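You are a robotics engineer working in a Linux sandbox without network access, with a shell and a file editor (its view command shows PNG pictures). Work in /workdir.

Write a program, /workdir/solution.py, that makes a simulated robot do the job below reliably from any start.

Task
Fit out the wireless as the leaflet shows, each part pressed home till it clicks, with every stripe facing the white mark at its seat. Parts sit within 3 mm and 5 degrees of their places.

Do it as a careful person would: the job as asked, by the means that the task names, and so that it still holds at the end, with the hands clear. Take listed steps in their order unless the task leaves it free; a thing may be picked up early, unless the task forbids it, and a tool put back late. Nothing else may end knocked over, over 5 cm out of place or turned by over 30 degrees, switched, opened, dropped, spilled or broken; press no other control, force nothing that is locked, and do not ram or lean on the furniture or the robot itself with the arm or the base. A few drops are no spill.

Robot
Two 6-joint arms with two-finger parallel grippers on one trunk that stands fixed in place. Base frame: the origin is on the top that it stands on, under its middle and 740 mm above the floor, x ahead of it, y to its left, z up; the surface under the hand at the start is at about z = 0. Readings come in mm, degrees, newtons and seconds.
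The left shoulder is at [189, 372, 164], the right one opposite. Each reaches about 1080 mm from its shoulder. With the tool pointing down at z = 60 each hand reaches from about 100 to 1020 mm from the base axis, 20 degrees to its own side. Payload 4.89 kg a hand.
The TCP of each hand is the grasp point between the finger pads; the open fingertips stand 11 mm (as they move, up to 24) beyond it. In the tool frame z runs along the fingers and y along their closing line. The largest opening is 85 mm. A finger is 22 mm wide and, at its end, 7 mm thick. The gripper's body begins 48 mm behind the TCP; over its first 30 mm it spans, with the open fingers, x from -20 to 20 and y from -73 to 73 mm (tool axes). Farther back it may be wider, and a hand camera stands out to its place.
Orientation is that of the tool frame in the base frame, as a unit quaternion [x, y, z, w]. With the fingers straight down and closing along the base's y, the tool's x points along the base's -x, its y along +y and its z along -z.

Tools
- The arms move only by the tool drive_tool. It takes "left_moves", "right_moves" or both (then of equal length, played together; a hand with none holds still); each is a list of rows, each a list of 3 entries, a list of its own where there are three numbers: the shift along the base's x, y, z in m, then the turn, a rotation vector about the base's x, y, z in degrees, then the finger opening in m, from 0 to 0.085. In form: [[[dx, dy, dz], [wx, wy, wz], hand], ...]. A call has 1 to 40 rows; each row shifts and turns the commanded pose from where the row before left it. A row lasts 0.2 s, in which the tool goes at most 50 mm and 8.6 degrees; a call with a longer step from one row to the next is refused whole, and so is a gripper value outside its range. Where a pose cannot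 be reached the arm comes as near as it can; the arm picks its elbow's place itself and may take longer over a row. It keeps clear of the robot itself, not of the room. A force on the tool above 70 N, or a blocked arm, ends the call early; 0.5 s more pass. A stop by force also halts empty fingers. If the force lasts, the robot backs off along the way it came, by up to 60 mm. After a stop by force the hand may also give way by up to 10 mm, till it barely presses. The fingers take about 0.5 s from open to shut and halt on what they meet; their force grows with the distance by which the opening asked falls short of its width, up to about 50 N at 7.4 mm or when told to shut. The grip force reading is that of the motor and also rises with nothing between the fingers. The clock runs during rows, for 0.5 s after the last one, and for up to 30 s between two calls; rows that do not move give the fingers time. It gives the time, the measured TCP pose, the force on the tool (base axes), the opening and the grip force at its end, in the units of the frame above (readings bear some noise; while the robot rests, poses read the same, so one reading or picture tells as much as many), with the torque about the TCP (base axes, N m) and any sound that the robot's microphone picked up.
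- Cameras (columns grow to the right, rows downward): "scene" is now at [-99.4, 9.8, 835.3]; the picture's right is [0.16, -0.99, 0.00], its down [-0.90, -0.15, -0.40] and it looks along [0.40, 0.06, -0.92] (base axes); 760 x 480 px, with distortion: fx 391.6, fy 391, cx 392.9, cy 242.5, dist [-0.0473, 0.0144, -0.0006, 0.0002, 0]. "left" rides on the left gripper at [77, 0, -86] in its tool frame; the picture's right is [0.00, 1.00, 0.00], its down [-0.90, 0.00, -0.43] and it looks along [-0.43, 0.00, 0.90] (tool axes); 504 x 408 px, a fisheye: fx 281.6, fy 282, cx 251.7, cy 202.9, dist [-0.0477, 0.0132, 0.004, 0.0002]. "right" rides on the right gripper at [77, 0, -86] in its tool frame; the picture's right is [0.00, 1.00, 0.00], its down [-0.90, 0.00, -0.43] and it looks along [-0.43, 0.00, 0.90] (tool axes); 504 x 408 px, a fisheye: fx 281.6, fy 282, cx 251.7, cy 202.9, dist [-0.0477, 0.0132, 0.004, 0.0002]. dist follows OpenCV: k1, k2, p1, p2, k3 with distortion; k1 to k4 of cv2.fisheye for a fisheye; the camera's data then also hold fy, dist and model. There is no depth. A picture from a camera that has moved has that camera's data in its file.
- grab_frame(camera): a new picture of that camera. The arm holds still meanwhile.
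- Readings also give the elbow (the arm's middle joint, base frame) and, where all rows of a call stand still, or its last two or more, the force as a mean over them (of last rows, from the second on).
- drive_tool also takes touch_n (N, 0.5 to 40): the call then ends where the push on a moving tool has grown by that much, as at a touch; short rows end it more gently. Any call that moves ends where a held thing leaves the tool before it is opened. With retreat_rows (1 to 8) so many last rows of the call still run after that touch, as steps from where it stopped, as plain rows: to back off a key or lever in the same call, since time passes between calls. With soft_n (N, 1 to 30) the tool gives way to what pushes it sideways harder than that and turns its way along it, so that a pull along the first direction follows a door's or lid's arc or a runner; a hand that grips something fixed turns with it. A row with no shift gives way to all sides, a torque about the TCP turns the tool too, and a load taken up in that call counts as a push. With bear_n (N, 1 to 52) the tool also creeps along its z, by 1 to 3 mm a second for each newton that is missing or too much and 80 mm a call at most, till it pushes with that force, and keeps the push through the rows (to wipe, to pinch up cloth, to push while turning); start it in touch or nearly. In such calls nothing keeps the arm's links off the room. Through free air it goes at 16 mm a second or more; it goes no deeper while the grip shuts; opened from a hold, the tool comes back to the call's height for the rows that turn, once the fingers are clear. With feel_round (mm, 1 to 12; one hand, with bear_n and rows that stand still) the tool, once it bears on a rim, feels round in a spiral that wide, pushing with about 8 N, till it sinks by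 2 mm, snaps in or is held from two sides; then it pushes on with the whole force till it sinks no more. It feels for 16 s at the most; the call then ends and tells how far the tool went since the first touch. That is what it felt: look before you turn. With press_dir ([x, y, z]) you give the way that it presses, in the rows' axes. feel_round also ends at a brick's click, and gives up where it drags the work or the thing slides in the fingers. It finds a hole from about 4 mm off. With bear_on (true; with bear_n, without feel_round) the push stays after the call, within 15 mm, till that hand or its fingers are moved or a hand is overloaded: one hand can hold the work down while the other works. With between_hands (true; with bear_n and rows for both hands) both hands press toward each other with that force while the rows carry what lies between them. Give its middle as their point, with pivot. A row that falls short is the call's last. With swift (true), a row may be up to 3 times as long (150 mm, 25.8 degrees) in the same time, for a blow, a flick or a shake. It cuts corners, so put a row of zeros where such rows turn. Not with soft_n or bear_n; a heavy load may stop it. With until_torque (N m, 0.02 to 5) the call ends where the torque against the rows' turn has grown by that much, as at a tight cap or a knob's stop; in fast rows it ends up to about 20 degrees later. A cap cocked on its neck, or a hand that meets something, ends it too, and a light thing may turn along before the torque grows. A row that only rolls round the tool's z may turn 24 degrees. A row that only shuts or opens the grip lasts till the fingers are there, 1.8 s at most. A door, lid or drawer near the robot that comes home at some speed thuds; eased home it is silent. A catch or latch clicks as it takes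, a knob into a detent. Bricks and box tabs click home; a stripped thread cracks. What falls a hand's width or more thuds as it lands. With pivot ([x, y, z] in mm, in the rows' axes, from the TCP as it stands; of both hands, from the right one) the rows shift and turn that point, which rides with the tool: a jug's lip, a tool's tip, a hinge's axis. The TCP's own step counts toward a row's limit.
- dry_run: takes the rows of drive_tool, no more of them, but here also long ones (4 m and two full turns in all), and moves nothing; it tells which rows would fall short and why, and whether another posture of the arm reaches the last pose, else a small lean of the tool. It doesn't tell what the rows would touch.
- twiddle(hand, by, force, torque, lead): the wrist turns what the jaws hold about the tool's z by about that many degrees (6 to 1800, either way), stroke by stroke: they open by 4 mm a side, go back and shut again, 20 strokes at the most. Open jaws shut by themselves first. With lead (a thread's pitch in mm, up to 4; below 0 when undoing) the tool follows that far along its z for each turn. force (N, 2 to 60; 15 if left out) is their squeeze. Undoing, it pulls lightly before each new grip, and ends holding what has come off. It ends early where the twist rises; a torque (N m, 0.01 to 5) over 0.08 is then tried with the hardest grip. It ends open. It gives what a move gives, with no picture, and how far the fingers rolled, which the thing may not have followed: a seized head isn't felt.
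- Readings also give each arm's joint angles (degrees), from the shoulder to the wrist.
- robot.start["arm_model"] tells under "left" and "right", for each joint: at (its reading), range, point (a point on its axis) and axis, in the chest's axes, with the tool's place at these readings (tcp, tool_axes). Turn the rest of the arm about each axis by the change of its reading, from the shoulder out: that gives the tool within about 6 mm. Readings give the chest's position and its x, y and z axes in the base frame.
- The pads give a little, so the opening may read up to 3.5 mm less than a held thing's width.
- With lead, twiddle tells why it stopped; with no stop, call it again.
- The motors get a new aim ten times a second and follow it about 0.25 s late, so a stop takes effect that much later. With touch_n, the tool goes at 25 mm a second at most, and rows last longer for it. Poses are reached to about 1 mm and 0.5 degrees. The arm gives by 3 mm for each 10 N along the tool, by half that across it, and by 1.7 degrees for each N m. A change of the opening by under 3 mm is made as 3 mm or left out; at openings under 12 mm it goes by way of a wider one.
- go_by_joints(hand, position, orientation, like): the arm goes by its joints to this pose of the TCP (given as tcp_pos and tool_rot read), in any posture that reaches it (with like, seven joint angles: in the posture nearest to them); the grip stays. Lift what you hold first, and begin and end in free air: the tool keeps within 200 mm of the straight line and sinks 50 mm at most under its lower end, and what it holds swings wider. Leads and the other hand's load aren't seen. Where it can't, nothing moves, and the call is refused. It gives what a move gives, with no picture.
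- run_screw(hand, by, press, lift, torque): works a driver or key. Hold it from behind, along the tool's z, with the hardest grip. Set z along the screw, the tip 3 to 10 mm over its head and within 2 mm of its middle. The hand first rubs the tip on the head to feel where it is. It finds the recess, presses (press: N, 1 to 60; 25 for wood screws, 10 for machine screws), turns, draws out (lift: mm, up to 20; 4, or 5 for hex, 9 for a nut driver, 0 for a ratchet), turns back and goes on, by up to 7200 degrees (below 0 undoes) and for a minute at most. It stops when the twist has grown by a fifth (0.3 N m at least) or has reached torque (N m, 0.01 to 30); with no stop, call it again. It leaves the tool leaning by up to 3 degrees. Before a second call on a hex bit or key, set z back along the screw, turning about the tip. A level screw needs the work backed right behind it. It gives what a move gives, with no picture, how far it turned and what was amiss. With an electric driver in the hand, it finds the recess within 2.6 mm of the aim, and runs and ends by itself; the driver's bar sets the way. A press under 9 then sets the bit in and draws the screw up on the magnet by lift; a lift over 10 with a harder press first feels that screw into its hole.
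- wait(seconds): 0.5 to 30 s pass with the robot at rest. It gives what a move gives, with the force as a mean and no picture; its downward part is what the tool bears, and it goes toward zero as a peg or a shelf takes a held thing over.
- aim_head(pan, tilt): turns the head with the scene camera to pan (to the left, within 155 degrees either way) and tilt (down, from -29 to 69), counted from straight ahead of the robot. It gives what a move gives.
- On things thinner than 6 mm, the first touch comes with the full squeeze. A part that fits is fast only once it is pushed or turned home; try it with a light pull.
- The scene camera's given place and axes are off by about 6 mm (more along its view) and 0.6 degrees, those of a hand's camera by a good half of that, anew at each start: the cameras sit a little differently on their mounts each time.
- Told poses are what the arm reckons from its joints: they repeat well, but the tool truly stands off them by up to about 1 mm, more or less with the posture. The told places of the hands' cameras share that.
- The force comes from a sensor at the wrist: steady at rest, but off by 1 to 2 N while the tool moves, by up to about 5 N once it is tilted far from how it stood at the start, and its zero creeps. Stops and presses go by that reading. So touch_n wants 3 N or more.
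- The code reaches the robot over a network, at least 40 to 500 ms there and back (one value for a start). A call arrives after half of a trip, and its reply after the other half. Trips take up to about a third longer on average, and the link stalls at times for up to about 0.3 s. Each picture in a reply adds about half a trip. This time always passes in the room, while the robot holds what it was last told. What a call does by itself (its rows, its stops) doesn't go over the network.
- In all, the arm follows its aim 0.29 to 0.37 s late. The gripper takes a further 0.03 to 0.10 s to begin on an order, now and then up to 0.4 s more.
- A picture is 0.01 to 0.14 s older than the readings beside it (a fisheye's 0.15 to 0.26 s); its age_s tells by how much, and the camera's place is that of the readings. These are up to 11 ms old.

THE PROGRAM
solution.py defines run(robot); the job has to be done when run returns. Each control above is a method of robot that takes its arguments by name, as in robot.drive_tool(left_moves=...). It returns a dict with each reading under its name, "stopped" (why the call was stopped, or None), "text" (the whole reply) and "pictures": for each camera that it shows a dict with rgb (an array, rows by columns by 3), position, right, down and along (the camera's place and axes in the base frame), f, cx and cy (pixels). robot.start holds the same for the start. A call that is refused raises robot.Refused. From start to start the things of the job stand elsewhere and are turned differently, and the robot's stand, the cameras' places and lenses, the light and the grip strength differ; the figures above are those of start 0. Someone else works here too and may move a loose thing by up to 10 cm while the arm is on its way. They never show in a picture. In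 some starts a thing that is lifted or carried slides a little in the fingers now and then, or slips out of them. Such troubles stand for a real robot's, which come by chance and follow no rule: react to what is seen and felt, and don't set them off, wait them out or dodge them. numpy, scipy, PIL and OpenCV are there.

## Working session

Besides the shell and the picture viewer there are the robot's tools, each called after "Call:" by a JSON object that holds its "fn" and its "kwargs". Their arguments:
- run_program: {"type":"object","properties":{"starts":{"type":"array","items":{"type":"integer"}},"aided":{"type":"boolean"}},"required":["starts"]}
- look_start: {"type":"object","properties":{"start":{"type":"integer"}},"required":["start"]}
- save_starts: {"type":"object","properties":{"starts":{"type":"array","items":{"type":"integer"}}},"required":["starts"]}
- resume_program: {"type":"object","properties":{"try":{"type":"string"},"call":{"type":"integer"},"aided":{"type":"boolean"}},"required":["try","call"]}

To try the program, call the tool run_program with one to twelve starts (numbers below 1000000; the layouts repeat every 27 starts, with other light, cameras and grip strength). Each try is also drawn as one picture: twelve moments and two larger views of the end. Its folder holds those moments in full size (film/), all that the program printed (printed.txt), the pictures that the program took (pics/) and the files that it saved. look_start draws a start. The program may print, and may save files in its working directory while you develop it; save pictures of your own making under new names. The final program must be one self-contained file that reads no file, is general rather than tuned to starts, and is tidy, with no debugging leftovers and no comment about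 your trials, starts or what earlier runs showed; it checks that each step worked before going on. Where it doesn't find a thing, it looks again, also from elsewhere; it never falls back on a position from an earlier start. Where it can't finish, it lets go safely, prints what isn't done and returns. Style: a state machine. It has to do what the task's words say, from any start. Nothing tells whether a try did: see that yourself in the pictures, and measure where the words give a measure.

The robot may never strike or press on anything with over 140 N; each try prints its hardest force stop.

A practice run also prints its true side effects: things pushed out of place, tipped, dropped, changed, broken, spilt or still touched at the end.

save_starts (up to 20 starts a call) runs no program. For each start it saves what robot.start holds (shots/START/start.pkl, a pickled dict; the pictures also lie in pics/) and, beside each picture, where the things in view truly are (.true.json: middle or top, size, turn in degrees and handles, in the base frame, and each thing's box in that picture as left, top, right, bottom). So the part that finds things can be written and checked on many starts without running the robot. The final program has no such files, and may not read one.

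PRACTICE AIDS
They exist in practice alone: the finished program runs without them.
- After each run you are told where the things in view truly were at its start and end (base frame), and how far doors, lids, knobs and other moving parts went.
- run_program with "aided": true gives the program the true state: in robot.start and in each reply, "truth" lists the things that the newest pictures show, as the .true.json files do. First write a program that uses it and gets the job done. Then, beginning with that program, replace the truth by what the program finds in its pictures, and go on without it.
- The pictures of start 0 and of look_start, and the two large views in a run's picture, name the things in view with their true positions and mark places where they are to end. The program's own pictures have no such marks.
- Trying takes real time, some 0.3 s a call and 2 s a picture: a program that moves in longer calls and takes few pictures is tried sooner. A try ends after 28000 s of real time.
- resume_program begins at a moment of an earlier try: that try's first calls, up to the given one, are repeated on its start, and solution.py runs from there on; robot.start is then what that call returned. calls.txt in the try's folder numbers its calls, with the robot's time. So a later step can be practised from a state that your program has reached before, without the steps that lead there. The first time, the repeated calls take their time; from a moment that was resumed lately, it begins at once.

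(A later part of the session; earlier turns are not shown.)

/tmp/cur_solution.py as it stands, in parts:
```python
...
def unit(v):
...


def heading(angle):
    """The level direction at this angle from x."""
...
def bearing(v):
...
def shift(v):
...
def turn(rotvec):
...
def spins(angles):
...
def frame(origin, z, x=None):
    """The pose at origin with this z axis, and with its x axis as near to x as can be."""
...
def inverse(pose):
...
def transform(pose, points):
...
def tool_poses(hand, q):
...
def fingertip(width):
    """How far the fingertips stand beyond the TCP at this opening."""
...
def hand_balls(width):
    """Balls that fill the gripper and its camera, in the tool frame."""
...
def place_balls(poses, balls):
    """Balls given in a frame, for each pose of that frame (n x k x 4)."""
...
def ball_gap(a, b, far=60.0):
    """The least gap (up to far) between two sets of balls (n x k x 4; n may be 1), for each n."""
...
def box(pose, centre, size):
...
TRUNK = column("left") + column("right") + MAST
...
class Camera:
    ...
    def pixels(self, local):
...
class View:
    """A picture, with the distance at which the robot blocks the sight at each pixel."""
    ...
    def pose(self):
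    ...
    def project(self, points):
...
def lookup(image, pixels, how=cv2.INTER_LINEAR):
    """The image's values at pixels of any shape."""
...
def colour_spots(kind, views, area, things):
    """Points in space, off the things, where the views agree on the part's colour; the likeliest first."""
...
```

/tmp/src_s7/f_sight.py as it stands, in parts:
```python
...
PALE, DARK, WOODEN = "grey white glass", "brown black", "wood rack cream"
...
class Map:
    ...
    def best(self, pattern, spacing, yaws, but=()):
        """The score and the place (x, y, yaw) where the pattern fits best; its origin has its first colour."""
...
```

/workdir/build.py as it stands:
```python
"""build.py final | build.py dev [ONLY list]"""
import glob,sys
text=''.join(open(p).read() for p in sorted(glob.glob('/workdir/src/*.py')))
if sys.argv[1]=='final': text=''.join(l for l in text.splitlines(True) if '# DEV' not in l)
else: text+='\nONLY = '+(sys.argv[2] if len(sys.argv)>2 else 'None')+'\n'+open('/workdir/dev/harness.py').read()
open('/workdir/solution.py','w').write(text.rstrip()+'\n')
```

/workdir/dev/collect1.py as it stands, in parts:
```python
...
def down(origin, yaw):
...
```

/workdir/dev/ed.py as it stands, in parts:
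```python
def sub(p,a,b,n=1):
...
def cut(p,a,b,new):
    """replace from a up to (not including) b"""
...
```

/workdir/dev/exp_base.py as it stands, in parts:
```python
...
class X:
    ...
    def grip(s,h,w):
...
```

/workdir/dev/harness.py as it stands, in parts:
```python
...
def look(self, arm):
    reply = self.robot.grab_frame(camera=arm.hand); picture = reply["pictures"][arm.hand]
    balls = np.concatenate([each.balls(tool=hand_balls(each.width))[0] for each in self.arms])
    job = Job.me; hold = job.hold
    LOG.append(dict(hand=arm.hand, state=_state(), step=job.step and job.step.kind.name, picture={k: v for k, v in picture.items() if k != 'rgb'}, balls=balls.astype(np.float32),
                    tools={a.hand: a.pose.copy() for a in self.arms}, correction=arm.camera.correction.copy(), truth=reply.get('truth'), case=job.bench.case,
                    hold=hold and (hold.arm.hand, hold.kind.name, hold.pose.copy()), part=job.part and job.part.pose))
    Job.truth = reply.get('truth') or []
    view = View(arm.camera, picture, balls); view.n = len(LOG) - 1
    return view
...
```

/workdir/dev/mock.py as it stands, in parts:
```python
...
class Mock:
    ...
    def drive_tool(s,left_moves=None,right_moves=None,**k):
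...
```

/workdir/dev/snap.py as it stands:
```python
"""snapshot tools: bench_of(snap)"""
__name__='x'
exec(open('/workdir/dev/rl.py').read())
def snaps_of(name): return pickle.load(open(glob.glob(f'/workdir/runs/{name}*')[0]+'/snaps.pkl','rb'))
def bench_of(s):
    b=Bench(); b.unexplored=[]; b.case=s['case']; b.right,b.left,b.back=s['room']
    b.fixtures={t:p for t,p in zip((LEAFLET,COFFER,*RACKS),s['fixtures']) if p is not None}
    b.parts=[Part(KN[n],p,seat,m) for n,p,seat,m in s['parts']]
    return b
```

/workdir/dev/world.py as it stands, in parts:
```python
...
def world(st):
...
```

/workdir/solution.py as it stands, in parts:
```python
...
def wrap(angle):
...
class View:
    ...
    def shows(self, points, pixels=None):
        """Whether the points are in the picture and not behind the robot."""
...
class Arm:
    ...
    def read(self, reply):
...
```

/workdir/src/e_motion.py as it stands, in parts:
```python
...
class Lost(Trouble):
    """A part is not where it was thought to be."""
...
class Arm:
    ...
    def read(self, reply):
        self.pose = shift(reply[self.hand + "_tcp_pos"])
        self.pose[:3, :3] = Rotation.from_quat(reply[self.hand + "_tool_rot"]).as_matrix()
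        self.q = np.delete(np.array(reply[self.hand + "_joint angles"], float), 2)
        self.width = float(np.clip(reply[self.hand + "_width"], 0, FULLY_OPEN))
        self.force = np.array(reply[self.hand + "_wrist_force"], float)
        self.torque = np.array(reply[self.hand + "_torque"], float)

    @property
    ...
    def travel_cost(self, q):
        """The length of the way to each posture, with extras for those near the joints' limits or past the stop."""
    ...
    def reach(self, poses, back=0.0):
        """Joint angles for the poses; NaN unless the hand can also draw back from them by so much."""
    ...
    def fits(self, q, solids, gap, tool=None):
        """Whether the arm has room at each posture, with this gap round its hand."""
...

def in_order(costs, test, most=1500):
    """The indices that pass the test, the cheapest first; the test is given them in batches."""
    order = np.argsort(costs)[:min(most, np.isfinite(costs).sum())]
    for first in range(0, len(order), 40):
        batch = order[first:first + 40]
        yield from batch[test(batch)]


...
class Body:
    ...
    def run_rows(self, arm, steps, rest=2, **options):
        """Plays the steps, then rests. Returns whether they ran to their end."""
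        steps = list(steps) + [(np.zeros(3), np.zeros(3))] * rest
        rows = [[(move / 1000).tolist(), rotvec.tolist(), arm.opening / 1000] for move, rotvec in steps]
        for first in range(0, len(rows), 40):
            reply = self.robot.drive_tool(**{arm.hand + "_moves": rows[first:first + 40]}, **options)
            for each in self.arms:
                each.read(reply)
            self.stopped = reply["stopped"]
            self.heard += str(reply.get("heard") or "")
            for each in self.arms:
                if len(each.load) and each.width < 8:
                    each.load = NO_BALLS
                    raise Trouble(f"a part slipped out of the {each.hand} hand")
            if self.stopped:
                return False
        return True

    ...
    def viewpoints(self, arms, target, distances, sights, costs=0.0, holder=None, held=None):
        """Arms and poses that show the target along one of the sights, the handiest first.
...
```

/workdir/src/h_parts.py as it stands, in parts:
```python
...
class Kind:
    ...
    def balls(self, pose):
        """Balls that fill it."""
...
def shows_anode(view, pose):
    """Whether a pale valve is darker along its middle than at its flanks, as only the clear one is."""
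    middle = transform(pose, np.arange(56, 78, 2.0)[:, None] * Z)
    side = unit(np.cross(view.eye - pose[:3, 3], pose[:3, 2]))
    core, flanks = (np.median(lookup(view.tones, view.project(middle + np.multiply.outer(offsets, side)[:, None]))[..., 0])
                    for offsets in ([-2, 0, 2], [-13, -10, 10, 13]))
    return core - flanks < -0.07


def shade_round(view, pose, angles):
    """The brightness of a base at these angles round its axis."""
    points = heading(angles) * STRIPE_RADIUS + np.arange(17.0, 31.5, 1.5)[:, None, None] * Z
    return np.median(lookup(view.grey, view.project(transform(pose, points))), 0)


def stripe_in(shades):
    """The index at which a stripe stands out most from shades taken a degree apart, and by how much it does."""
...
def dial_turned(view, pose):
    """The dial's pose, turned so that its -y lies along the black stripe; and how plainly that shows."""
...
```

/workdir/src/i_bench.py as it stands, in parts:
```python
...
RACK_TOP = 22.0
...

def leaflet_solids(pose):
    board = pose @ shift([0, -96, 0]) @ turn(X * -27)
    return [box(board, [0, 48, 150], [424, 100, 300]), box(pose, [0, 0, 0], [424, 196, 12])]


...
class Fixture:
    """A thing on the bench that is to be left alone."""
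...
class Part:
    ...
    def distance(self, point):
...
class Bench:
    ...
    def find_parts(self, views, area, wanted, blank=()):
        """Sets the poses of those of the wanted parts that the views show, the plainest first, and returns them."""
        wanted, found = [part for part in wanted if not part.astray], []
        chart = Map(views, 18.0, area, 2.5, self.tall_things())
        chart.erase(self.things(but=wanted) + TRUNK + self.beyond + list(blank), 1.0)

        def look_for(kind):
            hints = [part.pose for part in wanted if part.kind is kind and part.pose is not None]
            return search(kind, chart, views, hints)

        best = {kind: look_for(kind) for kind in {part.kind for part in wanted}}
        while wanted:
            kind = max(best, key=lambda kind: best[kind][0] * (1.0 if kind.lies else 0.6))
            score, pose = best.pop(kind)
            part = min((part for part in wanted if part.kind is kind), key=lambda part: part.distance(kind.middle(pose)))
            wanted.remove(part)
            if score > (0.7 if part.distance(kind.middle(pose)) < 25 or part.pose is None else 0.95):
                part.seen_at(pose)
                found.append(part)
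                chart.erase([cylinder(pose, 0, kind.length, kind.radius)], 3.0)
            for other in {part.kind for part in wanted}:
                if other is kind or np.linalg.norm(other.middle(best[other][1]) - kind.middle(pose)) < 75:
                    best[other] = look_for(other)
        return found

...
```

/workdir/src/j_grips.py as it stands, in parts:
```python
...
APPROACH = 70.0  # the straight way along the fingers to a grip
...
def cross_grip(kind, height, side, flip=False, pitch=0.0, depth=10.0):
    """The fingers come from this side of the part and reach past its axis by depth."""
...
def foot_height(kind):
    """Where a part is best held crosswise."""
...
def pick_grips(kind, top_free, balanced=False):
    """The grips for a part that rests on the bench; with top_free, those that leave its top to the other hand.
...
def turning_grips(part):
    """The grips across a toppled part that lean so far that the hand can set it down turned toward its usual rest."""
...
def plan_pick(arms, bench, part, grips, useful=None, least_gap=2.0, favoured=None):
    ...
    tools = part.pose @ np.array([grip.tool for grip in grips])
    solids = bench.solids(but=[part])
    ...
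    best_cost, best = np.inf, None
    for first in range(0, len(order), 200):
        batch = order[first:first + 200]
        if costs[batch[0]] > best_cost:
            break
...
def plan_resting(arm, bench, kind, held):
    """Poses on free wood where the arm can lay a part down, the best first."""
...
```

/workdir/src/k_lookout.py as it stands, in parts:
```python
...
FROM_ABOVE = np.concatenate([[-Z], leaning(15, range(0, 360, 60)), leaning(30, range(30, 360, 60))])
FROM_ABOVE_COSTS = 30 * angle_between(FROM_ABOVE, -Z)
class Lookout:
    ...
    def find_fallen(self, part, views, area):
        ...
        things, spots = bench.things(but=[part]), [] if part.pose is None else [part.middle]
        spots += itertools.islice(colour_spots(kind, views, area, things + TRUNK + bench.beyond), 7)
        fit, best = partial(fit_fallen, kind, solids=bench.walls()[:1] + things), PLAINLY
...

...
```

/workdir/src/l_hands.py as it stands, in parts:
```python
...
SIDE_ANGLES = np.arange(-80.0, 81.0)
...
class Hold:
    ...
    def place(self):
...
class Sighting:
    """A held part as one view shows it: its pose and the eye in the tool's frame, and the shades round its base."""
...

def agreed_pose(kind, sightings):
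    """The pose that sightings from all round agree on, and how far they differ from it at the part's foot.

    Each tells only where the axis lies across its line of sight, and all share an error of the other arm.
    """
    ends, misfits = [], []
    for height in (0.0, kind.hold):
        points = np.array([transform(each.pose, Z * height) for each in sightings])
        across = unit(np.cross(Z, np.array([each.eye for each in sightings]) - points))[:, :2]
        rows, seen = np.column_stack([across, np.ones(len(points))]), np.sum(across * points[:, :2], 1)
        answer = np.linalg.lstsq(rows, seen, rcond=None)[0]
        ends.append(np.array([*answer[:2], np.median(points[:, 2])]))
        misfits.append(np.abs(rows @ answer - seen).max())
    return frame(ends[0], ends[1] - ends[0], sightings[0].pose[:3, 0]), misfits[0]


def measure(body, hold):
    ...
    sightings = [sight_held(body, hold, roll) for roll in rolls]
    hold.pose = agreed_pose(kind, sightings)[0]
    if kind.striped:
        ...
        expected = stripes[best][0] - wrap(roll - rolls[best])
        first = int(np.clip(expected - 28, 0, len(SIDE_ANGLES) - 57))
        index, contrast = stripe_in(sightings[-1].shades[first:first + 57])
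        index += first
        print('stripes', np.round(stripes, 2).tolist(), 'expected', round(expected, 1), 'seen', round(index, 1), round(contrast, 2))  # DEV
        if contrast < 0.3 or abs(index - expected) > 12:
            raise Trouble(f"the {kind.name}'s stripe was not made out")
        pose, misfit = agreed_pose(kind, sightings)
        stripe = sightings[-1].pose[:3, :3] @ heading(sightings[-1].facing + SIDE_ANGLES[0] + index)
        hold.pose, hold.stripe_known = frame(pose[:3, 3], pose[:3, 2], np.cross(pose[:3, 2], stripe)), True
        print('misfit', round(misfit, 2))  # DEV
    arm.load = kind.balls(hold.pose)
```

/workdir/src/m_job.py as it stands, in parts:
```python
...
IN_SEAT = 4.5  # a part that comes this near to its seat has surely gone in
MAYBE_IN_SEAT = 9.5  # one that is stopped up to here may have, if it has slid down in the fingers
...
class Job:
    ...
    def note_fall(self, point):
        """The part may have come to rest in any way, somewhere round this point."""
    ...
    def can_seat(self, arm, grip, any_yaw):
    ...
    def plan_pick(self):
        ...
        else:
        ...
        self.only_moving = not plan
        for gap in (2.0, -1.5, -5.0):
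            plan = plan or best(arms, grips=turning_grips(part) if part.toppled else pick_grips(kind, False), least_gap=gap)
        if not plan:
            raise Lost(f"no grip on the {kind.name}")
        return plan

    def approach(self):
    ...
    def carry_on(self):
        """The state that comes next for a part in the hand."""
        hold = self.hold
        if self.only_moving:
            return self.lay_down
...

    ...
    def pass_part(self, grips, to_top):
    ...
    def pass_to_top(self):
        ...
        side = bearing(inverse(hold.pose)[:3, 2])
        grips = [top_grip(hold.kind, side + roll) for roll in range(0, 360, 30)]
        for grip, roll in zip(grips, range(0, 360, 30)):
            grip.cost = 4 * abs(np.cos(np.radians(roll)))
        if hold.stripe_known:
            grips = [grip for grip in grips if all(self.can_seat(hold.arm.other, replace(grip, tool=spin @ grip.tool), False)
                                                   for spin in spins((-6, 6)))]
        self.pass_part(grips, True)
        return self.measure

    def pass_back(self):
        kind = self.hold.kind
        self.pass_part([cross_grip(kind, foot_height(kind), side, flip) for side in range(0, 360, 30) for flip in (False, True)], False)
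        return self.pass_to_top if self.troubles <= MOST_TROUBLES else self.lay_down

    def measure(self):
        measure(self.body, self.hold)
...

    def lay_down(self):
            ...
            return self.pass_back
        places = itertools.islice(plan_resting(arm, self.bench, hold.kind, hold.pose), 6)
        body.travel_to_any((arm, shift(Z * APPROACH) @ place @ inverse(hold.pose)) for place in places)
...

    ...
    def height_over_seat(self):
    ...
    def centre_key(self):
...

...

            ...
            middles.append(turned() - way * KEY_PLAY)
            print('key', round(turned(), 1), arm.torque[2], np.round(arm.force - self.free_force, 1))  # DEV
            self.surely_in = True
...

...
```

```bash
cd /workdir && mv dev/force.py dev/force_recover.txt
python3 build.py final && awk 'length>120{print FILENAME":"FNR": "$0}' src/*.py | grep -v "# DEV"; python3 - <<'EOF'
import ast,re,collections
s=open('/workdir/solution.py').read(); t=ast.parse(s)
names=collections.Counter(re.findall(r'[A-Za-z_]\w*',s))
defs=set()
for n in ast.walk(t):
    if isinstance(n,(ast.FunctionDef,ast.ClassDef)): defs.add(n.name)
    elif isinstance(n,ast.Name) and isinstance(n.ctx,ast.Store): defs.add(n.id)
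    elif isinstance(n,ast.Attribute) and isinstance(n.ctx,ast.Store): defs.add(n.attr)
    elif isinstance(n,ast.alias): defs.add(n.asname or n.name)
    elif isinstance(n,ast.arg): defs.add(n.arg)
print('once',[d for d in defs if names[d]==1])
loads={n.attr for n in ast.walk(t) if isinstance(n,ast.Attribute) and isinstance(n.ctx,ast.Load)}
print('attr never read',{n.attr for n in ast.walk(t) if isinstance(n,ast.Attribute) and isinstance(n.ctx,ast.Store)}-loads)
for f in ast.walk(t):
    if isinstance(f,ast.FunctionDef):
        st={n.id for n in ast.walk(f) if isinstance(n,ast.Name) and isinstance(n.ctx,ast.Store)}|{a.arg for a in f.args.args}
        ld={n.id for n in ast.walk(f) if isinstance(n,ast.Name) and isinstance(n.ctx,ast.Load)}
        u=st-ld-{'_','self'}
        if u: print('unused in',f.name,u)
EOF
```

```text
src/e_motion.py:228:         return View(arm.camera, picture, np.concatenate([each.balls(tool=hand_balls(each.width))[0] for each in self.arms]))
src/f_sight.py:109:             low, high = (np.maximum((solid.pose[:3, 3] + side * extent)[:2] - self.origin, 0) / self.step for side in (-1, 1))
src/h_parts.py:201:             pulls = np.stack([np.sum((view.project(world + axis) - pixels) * normals, 1) for axis in place[:3, :3].T], 1)
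src/h_parts.py:205:             step = lookup(view.colours, along + 0.75 * normals[:, None]) - lookup(view.colours, along - 0.75 * normals[:, None])
src/h_parts.py:282:     core, flanks = (np.median(lookup(view.tones, view.project(middle + np.multiply.outer(offsets, side)[:, None]))[..., 0])
src/i_bench.py:16:     return Fixture([(inside, DARK, 1.0), (rims, DARK, -0.8), (spare, DARK, -0.2), (top, "rack", 0.2), (top, WOODEN, 0.1)],
src/i_bench.py:150:             self.fixtures.update((thing, pose) for _, thing, pose in max(tries, key=lambda found: sum(each[0] for each in found)))
src/i_bench.py:166:             part = min((part for part in wanted if part.kind is kind), key=lambda part: part.distance(kind.middle(pose)))
src/j_grips.py:22:     tool = frame(Z * height, -heading(side), Z if flip else -Z) @ turn(Y * pitch) @ shift(Z * (depth - fingertip(width)))
src/j_grips.py:46:         for height in np.arange(foot_height(kind) - 6, kind.hold - 36, 6) if top_free else np.arange(15, kind.hold - 4, 8):
src/j_grips.py:47:             for side, *rest in itertools.product((0, -12, 12, -24, 24), (False, True), (0, -15, 15, -30, 30, -45, 45), (10, 5)):
src/j_grips.py:99:         opened, shut = (np.array([hand_balls(getattr(grips[i], name)) for i in chosen]) for name in ("opening", "width"))
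src/j_grips.py:110:             if arm.fits(way, solids, min(least_gap, 1.0), hand_balls(grip.opening)).all() and (not useful or useful(arm, grip)):
src/j_grips.py:148:     gaps = np.array([ball_gap(place_balls(grip.tool @ backs, hand_balls(grip.opening)), giving).min() for grip in grips])
src/j_grips.py:158:     total = np.concatenate([np.where((poses @ grip.tool)[:, 2, 2] < -0.4, costs + cost, np.inf) for grip, cost in grips])
src/j_grips.py:167:             backed = [arm.reach(tool_poses(arm.hand, at[good]) @ shift(-Z * APPROACH)) for arm, at in ((giver, gives), (taker, takes))]
src/j_grips.py:190:         yield from (poses[i] for i in in_order(arm.travel_cost(q) - 40 * gaps, lambda batch: arm.fits(q[batch], solids, 1.0, hand)))
src/k_lookout.py:68:             goals = list(itertools.islice(body.viewpoints([arm], bench.case[:3, 3] + 60 * Z, [250], FROM_ABOVE, FROM_ABOVE_COSTS), 60))
src/l_hands.py:36:         """Corrects the pose by views of the part in the hand, trying it shifted too. Returns how plainly they show it."""
src/l_hands.py:129:         goals = list(itertools.islice(body.viewpoints([arm.other], target[:3, 3], distances, sights, extras, swept, held), 4))
src/l_hands.py:176:     return Sighting(pose, transform(inverse(tool), view.eye), facing, shade_round(view, tool @ pose, facing + SIDE_ANGLES))
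src/m_job.py:187:             plan = plan or best(arms, grips=turning_grips(part) if part.toppled else pick_grips(kind, False), least_gap=gap)
src/m_job.py:286:             grips = [grip for grip in grips if all(self.can_seat(hold.arm.other, replace(grip, tool=spin @ grip.tool), False)
src/m_job.py:293:         self.pass_part([cross_grip(kind, foot_height(kind), side, flip) for side in range(0, 360, 30) for flip in (False, True)], False)
src/m_job.py:360:         return self.feel_round if self.height_over_seat() > (MAYBE_IN_SEAT if self.hold.kind.lies else IN_SEAT) else self.align
src/m_job.py:512:         no_pass = isinstance(self.trouble, NoWay) and self.stuck == self.pass_to_top and not any(arm.caution for arm in body.arms)
once ['__post_init__', 'misfit', 'torque']
attr never read {'torque'}
unused in measure {'misfit'}
unused in inspect {'contrast', 'turned'}
```

```bash
cd /workdir && cat > /tmp/e5.py <<'EOF'
exec(open('/workdir/dev/ed.py').read())
sub('src/e_motion.py','''        return View(arm.camera, picture, np.concatenate([each.balls(tool=hand_balls(each.width))[0] for each in self.arms]))''',
'''        balls = np.concatenate([each.balls(tool=hand_balls(each.width))[0] for each in self.arms])
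        return View(arm.camera, picture, balls)''')
sub('src/e_motion.py','''        self.torque = np.array(reply[self.hand + "_torque"], float)
''','')
sub('src/m_job.py',"arm.torque[2], ","")
sub('src/f_sight.py','''            low, high = (np.maximum((solid.pose[:3, 3] + side * extent)[:2] - self.origin, 0) / self.step for side in (-1, 1))
''','''            corners = solid.pose[:2, 3] + np.outer([-1, 1], extent[:2])
            low, high = np.maximum(corners - self.origin, 0) / self.step
''')
sub('src/h_parts.py','''            pulls = np.stack([np.sum((view.project(world + axis) - pixels) * normals, 1) for axis in place[:3, :3].T], 1)
''','''            pulls = np.sum((view.project(world[:, None] + place[:3, :3].T) - pixels[:, None]) * normals[:, None], 2)
''')
sub('src/h_parts.py','''            step = lookup(view.colours, along + 0.75 * normals[:, None]) - lookup(view.colours, along - 0.75 * normals[:, None])
            strength = np.sum(step ** 2, 2)
''','''            inner, outer = (lookup(view.colours, along + side * normals[:, None]) for side in (-0.75, 0.75))
            strength = np.sum((outer - inner) ** 2, 2)
''')
cut('src/h_parts.py','''    middle = transform(pose, np.arange(56, 78''','''def shade_round''','''    def shade(offsets):
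        return np.median(lookup(view.tones, view.project(middle + np.outer(offsets, side)[:, None]))[..., 0])

    middle = transform(pose, np.arange(56, 78, 2.0)[:, None] * Z)
    side = unit(np.cross(view.eye - pose[:3, 3], pose[:3, 2]))
    return shade([-2, 0, 2]) - shade([-13, -10, 10, 13]) < -0.07


''')
cut('src/i_bench.py','''    return Fixture([(inside, DARK, 1.0)''','''def leaflet_solids''','''    pattern = [(inside, DARK, 1.0), (rims, DARK, -0.8), (spare, DARK, -0.2), (top, "rack", 0.2), (top, WOODEN, 0.1)]
    return Fixture(pattern, RACK_TOP, np.arange(0, 180, 4.0),
                   lambda pose: [box(pose, [holes.mean(), 0, RACK_TOP / 2], [count * 60 - 5, 50, RACK_TOP])])


''')
sub('src/i_bench.py','''            self.fixtures.update((thing, pose) for _, thing, pose in max(tries, key=lambda found: sum(each[0] for each in found)))
''','''            for _, thing, pose in max(tries, key=lambda found: sum(each[0] for each in found)):
                self.fixtures[thing] = pose
''')
sub('src/i_bench.py','''            part = min((part for part in wanted if part.kind is kind), key=lambda part: part.distance(kind.middle(pose)))
            wanted.remove(part)
            if score > (0.7 if part.distance(kind.middle(pose)) < 25 or part.pose is None else 0.95):''','''            middle = kind.middle(pose)
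            part = min((part for part in wanted if part.kind is kind), key=lambda part: part.distance(middle))
            wanted.remove(part)
            if score > (0.7 if part.distance(middle) < 25 or part.pose is None else 0.95):''')
sub('src/i_bench.py','''other.middle(best[other][1]) - kind.middle(pose)) < 75''','''other.middle(best[other][1]) - middle) < 75''')
sub('src/j_grips.py','''    tool = frame(Z * height, -heading(side), Z if flip else -Z) @ turn(Y * pitch) @ shift(Z * (depth - fingertip(width)))
''','''    tips = frame(Z * height, -heading(side), Z if flip else -Z) @ turn(Y * pitch) @ shift(Z * depth)
    tool = tips @ shift(-Z * fingertip(width))
''')
cut('src/j_grips.py','''        for height in np.arange(foot_height(kind) - 6''','''    else:
        grips = [top_grip''','''        heights = np.arange(foot_height(kind) - 6, kind.hold - 36, 6) if top_free else np.arange(15, kind.hold - 4, 8)
        sides, pitches = (0, -12, 12, -24, 24), (0, -15, 15, -30, 30, -45, 45)
        for height, side, *rest in itertools.product(heights, sides, (False, True), pitches, (10, 5)):
            grips.append(cross_grip(kind, height, side, *rest))
            grips[-1].cost += 0.4 * abs(side) + (0.6 if top_free else 0.15) * abs(height - best)
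''')
sub('src/j_grips.py','''        opened, shut = (np.array([hand_balls(getattr(grips[i], name)) for i in chosen]) for name in ("opening", "width"))
''','''        opened = np.array([hand_balls(grips[i].opening) for i in chosen])
        shut = np.array([hand_balls(grips[i].width) for i in chosen])
''')
sub('src/j_grips.py','''            if arm.fits(way, solids, min(least_gap, 1.0), hand_balls(grip.opening)).all() and (not useful or useful(arm, grip)):
''','''            free = arm.fits(way, solids, min(least_gap, 1.0), hand_balls(grip.opening)).all()
            if free and (not useful or useful(arm, grip)):
''')
sub('src/j_grips.py','''    gaps = np.array([ball_gap(place_balls(grip.tool @ backs, hand_balls(grip.opening)), giving).min() for grip in grips])
''','''    gaps = [ball_gap(place_balls(grip.tool @ backs, hand_balls(grip.opening)), giving).min() for grip in grips]
''')
sub('src/j_grips.py','''    total = np.concatenate([np.where((poses @ grip.tool)[:, 2, 2] < -0.4, costs + cost, np.inf) for grip, cost in grips])
    total += taker.travel_cost(taking)
''','''    total = np.concatenate([costs + cost for _, cost in grips]) + taker.travel_cost(taking)
    total[np.concatenate([poses @ grip.tool for grip, _ in grips])[:, 2, 2] > -0.4] = np.inf
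''')
sub('src/j_grips.py','''            backed = [arm.reach(tool_poses(arm.hand, at[good]) @ shift(-Z * APPROACH)) for arm, at in ((giver, gives), (taker, takes))]
''','''            backed = [arm.reach(tool_poses(arm.hand, at[good]) @ shift(-Z * APPROACH))
                      for arm, at in ((giver, gives), (taker, takes))]
''')
sub('src/j_grips.py','''        yield from (poses[i] for i in in_order(arm.travel_cost(q) - 40 * gaps, lambda batch: arm.fits(q[batch], solids, 1.0, hand)))
''','''        for i in in_order(arm.travel_cost(q) - 40 * gaps, lambda batch: arm.fits(q[batch], solids, 1.0, hand)):
            yield poses[i]
''')
sub('src/k_lookout.py','''            goals = list(itertools.islice(body.viewpoints([arm], bench.case[:3, 3] + 60 * Z, [250], FROM_ABOVE, FROM_ABOVE_COSTS), 60))
''','''            goals = first(60, body.viewpoints([arm], bench.case[:3, 3] + 60 * Z, [250], FROM_ABOVE, FROM_ABOVE_COSTS))
''')
sub('src/l_hands.py','''goals = list(itertools.islice(body.viewpoints([arm.other], target[:3, 3], distances, sights, extras, swept, held), 4))''',
'''goals = first(4, body.viewpoints([arm.other], target[:3, 3], distances, sights, extras, swept, held))''')
sub('src/e_motion.py','''def in_order(costs''','''def first(count, items):
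    return list(itertools.islice(items, count))


def in_order(costs''')
sub('src/l_hands.py','''"""Corrects the pose by views of the part in the hand, trying it shifted too. Returns how plainly they show it."""''',
'''"""Corrects the pose by views of the held part, trying it shifted too. Returns how plainly they show it."""''')
sub('src/l_hands.py','''    return Sighting(pose, transform(inverse(tool), view.eye), facing, shade_round(view, tool @ pose, facing + SIDE_ANGLES))
''','''    shades = shade_round(view, tool @ pose, facing + SIDE_ANGLES)
    return Sighting(pose, transform(inverse(tool), view.eye), facing, shades)
''')
sub('src/m_job.py','''        for gap in (2.0, -1.5, -5.0):
            plan = plan or best(arms, grips=turning_grips(part) if part.toppled else pick_grips(kind, False), least_gap=gap)
        if not plan:
            raise Lost(f"no grip on the {kind.name}")
        return plan
''','''        if plan:
            return plan
        grips = turning_grips(part) if part.toppled else pick_grips(kind, False)
        for gap in (2.0, -1.5, -5.0):
            plan = plan or best(arms, grips=grips, least_gap=gap)
        if not plan:
            raise Lost(f"no grip on the {kind.name}")
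        return plan
''')
cut('src/m_job.py','''        if hold.stripe_known:
            grips = [grip''','''        self.pass_part(grips, True)''','''        for spin in spins((-6, 6)) if hold.stripe_known else ():
            grips = [grip for grip in grips if self.can_seat(taker, replace(grip, tool=spin @ grip.tool), False)]
''')
sub('src/m_job.py','''        hold = self.hold
        side = bearing(inverse''','''        hold, taker = self.hold, self.hold.arm.other
        side = bearing(inverse''')
sub('src/m_job.py','''        kind = self.hold.kind
        self.pass_part([cross_grip(kind, foot_height(kind), side, flip) for side in range(0, 360, 30) for flip in (False, True)], False)
''','''        """The other hand takes the part by its foot, so that it can be taken anew or laid down."""
        kind, ways = self.hold.kind, itertools.product(range(0, 360, 30), (False, True))
        self.pass_part([cross_grip(kind, foot_height(kind), side, flip) for side, flip in ways], False)
''')
sub('src/m_job.py','''        return self.feel_round if self.height_over_seat() > (MAYBE_IN_SEAT if self.hold.kind.lies else IN_SEAT) else self.align
''','''        on_rim = self.height_over_seat() > (MAYBE_IN_SEAT if self.hold.kind.lies else IN_SEAT)
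        return self.feel_round if on_rim else self.align
''')
sub('src/m_job.py','''        no_pass = isinstance(self.trouble, NoWay) and self.stuck == self.pass_to_top and not any(arm.caution for arm in body.arms)
''','''        fell_short = any(arm.caution for arm in body.arms)
        no_pass = isinstance(self.trouble, NoWay) and self.stuck == self.pass_to_top and not fell_short
''')
# agreed_pose: the misfit was only printed
cut('src/l_hands.py','def agreed_pose','def measure(','''def agreed_pose(kind, sightings):
    """The pose that sightings from all round agree on.

    Each tells only where the axis lies across its line of sight, and all share an error of the other arm.
    """
    ends = []
    for height in (0.0, kind.hold):
        points = np.array([transform(each.pose, Z * height) for each in sightings])
        across = unit(np.cross(Z, np.array([each.eye for each in sightings]) - points))[:, :2]
        rows, seen = np.column_stack([across, np.ones(len(points))]), np.sum(across * points[:, :2], 1)
        ends.append(np.array([*np.linalg.lstsq(rows, seen, rcond=None)[0][:2], np.median(points[:, 2])]))
    return frame(ends[0], ends[1] - ends[0], sightings[0].pose[:3, 0])


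''')
sub('src/l_hands.py','hold.pose = agreed_pose(kind, sightings)[0]','hold.pose = agreed_pose(kind, sightings)')
sub('src/l_hands.py','pose, misfit = agreed_pose(kind, sightings)','pose = agreed_pose(kind, sightings)')
sub('src/l_hands.py',"""        print('misfit', round(misfit, 2))  # DEV
""",'')
sub('src/l_hands.py','''        first = int(np.clip(expected - 28, 0, len(SIDE_ANGLES) - 57))
        index, contrast = stripe_in(sightings[-1].shades[first:first + 57])
        index += first
''','''        begin = int(np.clip(expected - 28, 0, len(SIDE_ANGLES) - 57))
        index, contrast = stripe_in(sightings[-1].shades[begin:begin + 57])
        index += begin
''')
# other names that would hide first()
sub('src/e_motion.py','''    for first in range(0, len(order), 40):
        batch = order[first:first + 40]''','''    for begin in range(0, len(order), 40):
        batch = order[begin:begin + 40]''')
sub('src/e_motion.py','''        for first in range(0, len(rows), 40):
            reply = self.robot.drive_tool(**{arm.hand + "_moves": rows[first:first + 40]}, **options)''','''        for begin in range(0, len(rows), 40):
            reply = self.robot.drive_tool(**{arm.hand + "_moves": rows[begin:begin + 40]}, **options)''')
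sub('src/j_grips.py','''    for first in range(0, len(order), 200):
        batch = order[first:first + 200]''','''    for begin in range(0, len(order), 200):
        batch = order[begin:begin + 200]''')
sub('src/m_job.py','places = itertools.islice(plan_resting(arm, self.bench, hold.kind, hold.pose), 6)','places = plan_resting(arm, self.bench, hold.kind, hold.pose)')
sub('src/k_lookout.py','spots += itertools.islice(colour_spots(kind, views, area, things + TRUNK + bench.beyond), 7)','spots += first(7, colour_spots(kind, views, area, things + TRUNK + bench.beyond))')
EOF
python3 /tmp/e5.py; grep -n "first" src/*.py | grep -v '"""\|#' ; sed -n '/def inspect/,/when something/p' src/m_job.py; grep -h "^inspect" runs/02[1235]*/trace.txt | awk '{print $NF, $0}' | sort -g | awk 'NR<=6{print} {a[NR]=$0} END{for(i=NR-5;i<=NR;i++)print a[i]; print NR}'; grep -h "^inspect" runs/02[1235]*/trace.txt | sed 's/inspect //; s/ \[.*//' | awk '{print $NF,$0}' | sort -g | head -8
```

```text
src/e_motion.py:103:def first(count, items):
src/k_lookout.py:68:            goals = first(60, body.viewpoints([arm], bench.case[:3, 3] + 60 * Z, [250], FROM_ABOVE, FROM_ABOVE_COSTS))
src/k_lookout.py:119:        spots += first(7, colour_spots(kind, views, area, things + TRUNK + bench.beyond))
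src/l_hands.py:107:    Returns the rolls at which to look, the nearest first.
src/l_hands.py:129:        goals = first(4, body.viewpoints([arm.other], target[:3, 3], distances, sights, extras, swept, held))
    def inspect(self):
        """Looks at the seated part, from the side of its mark if that can be done."""
        kind, part = self.part.kind, self.part
        for sides in ((0, -20, 20), (-50, 50), (120, 180, 240)):
            pose = self.bench.case @ part.seat
            leans = (50, 40, 25) if kind.lies else (10, 20, 30)
            sights = np.concatenate([leaning(lean, bearing(-pose[:3, 1]) + np.array(sides)) for lean in leans])
            try:
                view = self.lookout.view_of(transform(pose, Z * min(35, kind.length)), [190, 230], sights,
                                            np.repeat([0, 300, 900], len(sides)))
            except NoWay:
                continue
            self.check_case(view)
            pose = self.bench.case @ part.seat
            fitted, share = fit_outline(kind, [(view, WORLD)], pose, (1, 1, 3, 1, 1))
            turned = 0.0
            if kind.plugs:
                index, contrast = stripe_in(shade_round(view, fitted, -90 + np.arange(-45.0, 46)))
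                turned = index - 45
            elif kind.striped:
                turned = wrap(bearing(dial_turned(view, fitted)[0][:3, 0]) - bearing(pose[:3, 0]))
            print('inspect', kind.name, round(share, 2), np.round((inverse(pose) @ fitted)[:3, 3], 1), round(turned, 1))  # DEV
            if share > 0.3:
                self.done.append(self.step)
                return self.next_step
        self.note_fall(pose[:3, 3])
        raise Trouble(f"the {kind.name} is not seen in its seat")

    # -- when something goes wrong, and at the end
-2.8 inspect clear valve 0.8 [ 0.2 -0.7  0.4] -2.8
-2.3 inspect clear valve 0.72 [ 0.1 -0.7  0.8] -2.3
-2.0 inspect clear valve 0.58 [-0.1 -0.9  0.4] -2.0
-1.8 inspect blue valve 0.9 [ 0.4 -0.2  0.8] -1.8
-1.8 inspect clear valve 0.76 [-0.  -1.   1.5] -1.8
-1.8 inspect green coil 0.74 [-0.9  0.   1. ] -1.8
2.2 inspect orange coil 0.63 [0.6 0.2 0.8] 2.2
2.6 inspect clear valve 0.66 [ 0.2 -0.6  0.5] 2.6
2.7 inspect dial 1.0 [ 0.3 -0.5  4. ] 2.7
3.5 inspect blue valve 0.84 [0.2 0.1 0.3] 3.5
3.8 inspect dial 0.93 [ 0.2 -0.7  4.4] 3.8
5.6 inspect dial 1.0 [ 0.2 -0.7  4.5] 5.6
295
0.48 can 0.48
0.51 can 0.51
0.52 green coil 0.52
0.53 orange coil 0.53
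0.58 clear valve 0.58
0.59 clear valve 0.59
0.6 green coil 0.6
0.6 orange coil 0.6
```

```bash
cd /workdir && cat > /tmp/e6.py <<'EOF'
exec(open('/workdir/dev/ed.py').read())
cut('src/m_job.py','''            turned = 0.0
            if kind.plugs:''','''        self.note_fall(pose[:3, 3])''','''            turned = stripe_off(kind, view, fitted)
            print('inspect', kind.name, round(share, 2), np.round((inverse(pose) @ fitted)[:3, 3], 1), round(turned, 1))  # DEV
            if share > 0.3:
                if abs(turned) > 5:
                    print(f"Not done: the {kind.name}'s stripe is {abs(turned):.0f} degrees off its mark")
                self.done.append(self.step)
                return self.next_step
''')
s=open('/workdir/src/h_parts.py').read()
open('/workdir/src/h_parts.py','w').write(s.rstrip('\n')+'''


def stripe_off(kind, view, pose):
    """By how much an upright part's stripe is seen to be turned from the pose's -y; 0 if none shows."""
    if kind.plugs:
        index, contrast = stripe_in(shade_round(view, pose, -90 + np.arange(-45.0, 46)))
        return index - 45 if contrast > 0.3 else 0.0
    return wrap(bearing(dial_turned(view, pose)[0][:3, 0]) - bearing(pose[:3, 0])) if kind.striped else 0.0
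''')
EOF
python3 /tmp/e6.py; python3 build.py final; awk 'length>120' solution.py; python3 build.py dev; (K=dial python3 dev/fallenset.py 024_start3 024_start5; python3 dev/resurvey.py 023_start45 023_start46 )> /tmp/o2.txt 2>&1 & python3 dev/mocktest.py "[3,12]" 2>&1 | cut -c1-400; wait; cat /tmp/o2.txt; ls dev/force.py
```

```text
3 t887 cpu29 [] ['gold valve:pass_to_top:the gold valve is not plainly seen in the hand', 'orange coil:pass_to_top:the orange coil is not plainly seen in the hand']
12 t902 cpu24 [] ['orange coil:pass_back', 'orange coil:pass_to_top:the orange coil is not plainly seen in the hand']
{'plan_ahead': (2, 0.01, 0.0), 'next_step': (26, 0.0, 0.0), 'approach': (24, 0.63, 9.9), 'grasp': (24, 0.14, 8.5), 'pass_to_top': (22, 0.34, 18.4), 'measure': (19, 0.26, 16.3), 'come_over_seat': (25, 0.42, 8.1), 'lower': (24, 0.0, 2.0), 'press': (24, 0.0, 4.2), 'inspect': (24, 0.35, 6.1), 'recover': (3, 0.0, 1.2), 'find_in_hand': (7, 0.34, 15.9), 'finish': (2, 0.0, 0.0), 'pass_back': (1, 0.51, 17.
_start3 19 dial spots [11, 230, 79, 84] [0.74, 0.53, 0.14, 0.09] err [ 0. -1.  1.] tilt 1 0 5s
_start5 18 dial spots [18, 91, 178, 146, 39] [0.95, 0.21, 0.23, 0.07, 0.17] err [-0.  1. -0.] tilt 179 180 7s
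023_start45 []
023_start46 []ls: cannot access 'dev/force.py': No such file or directory
```

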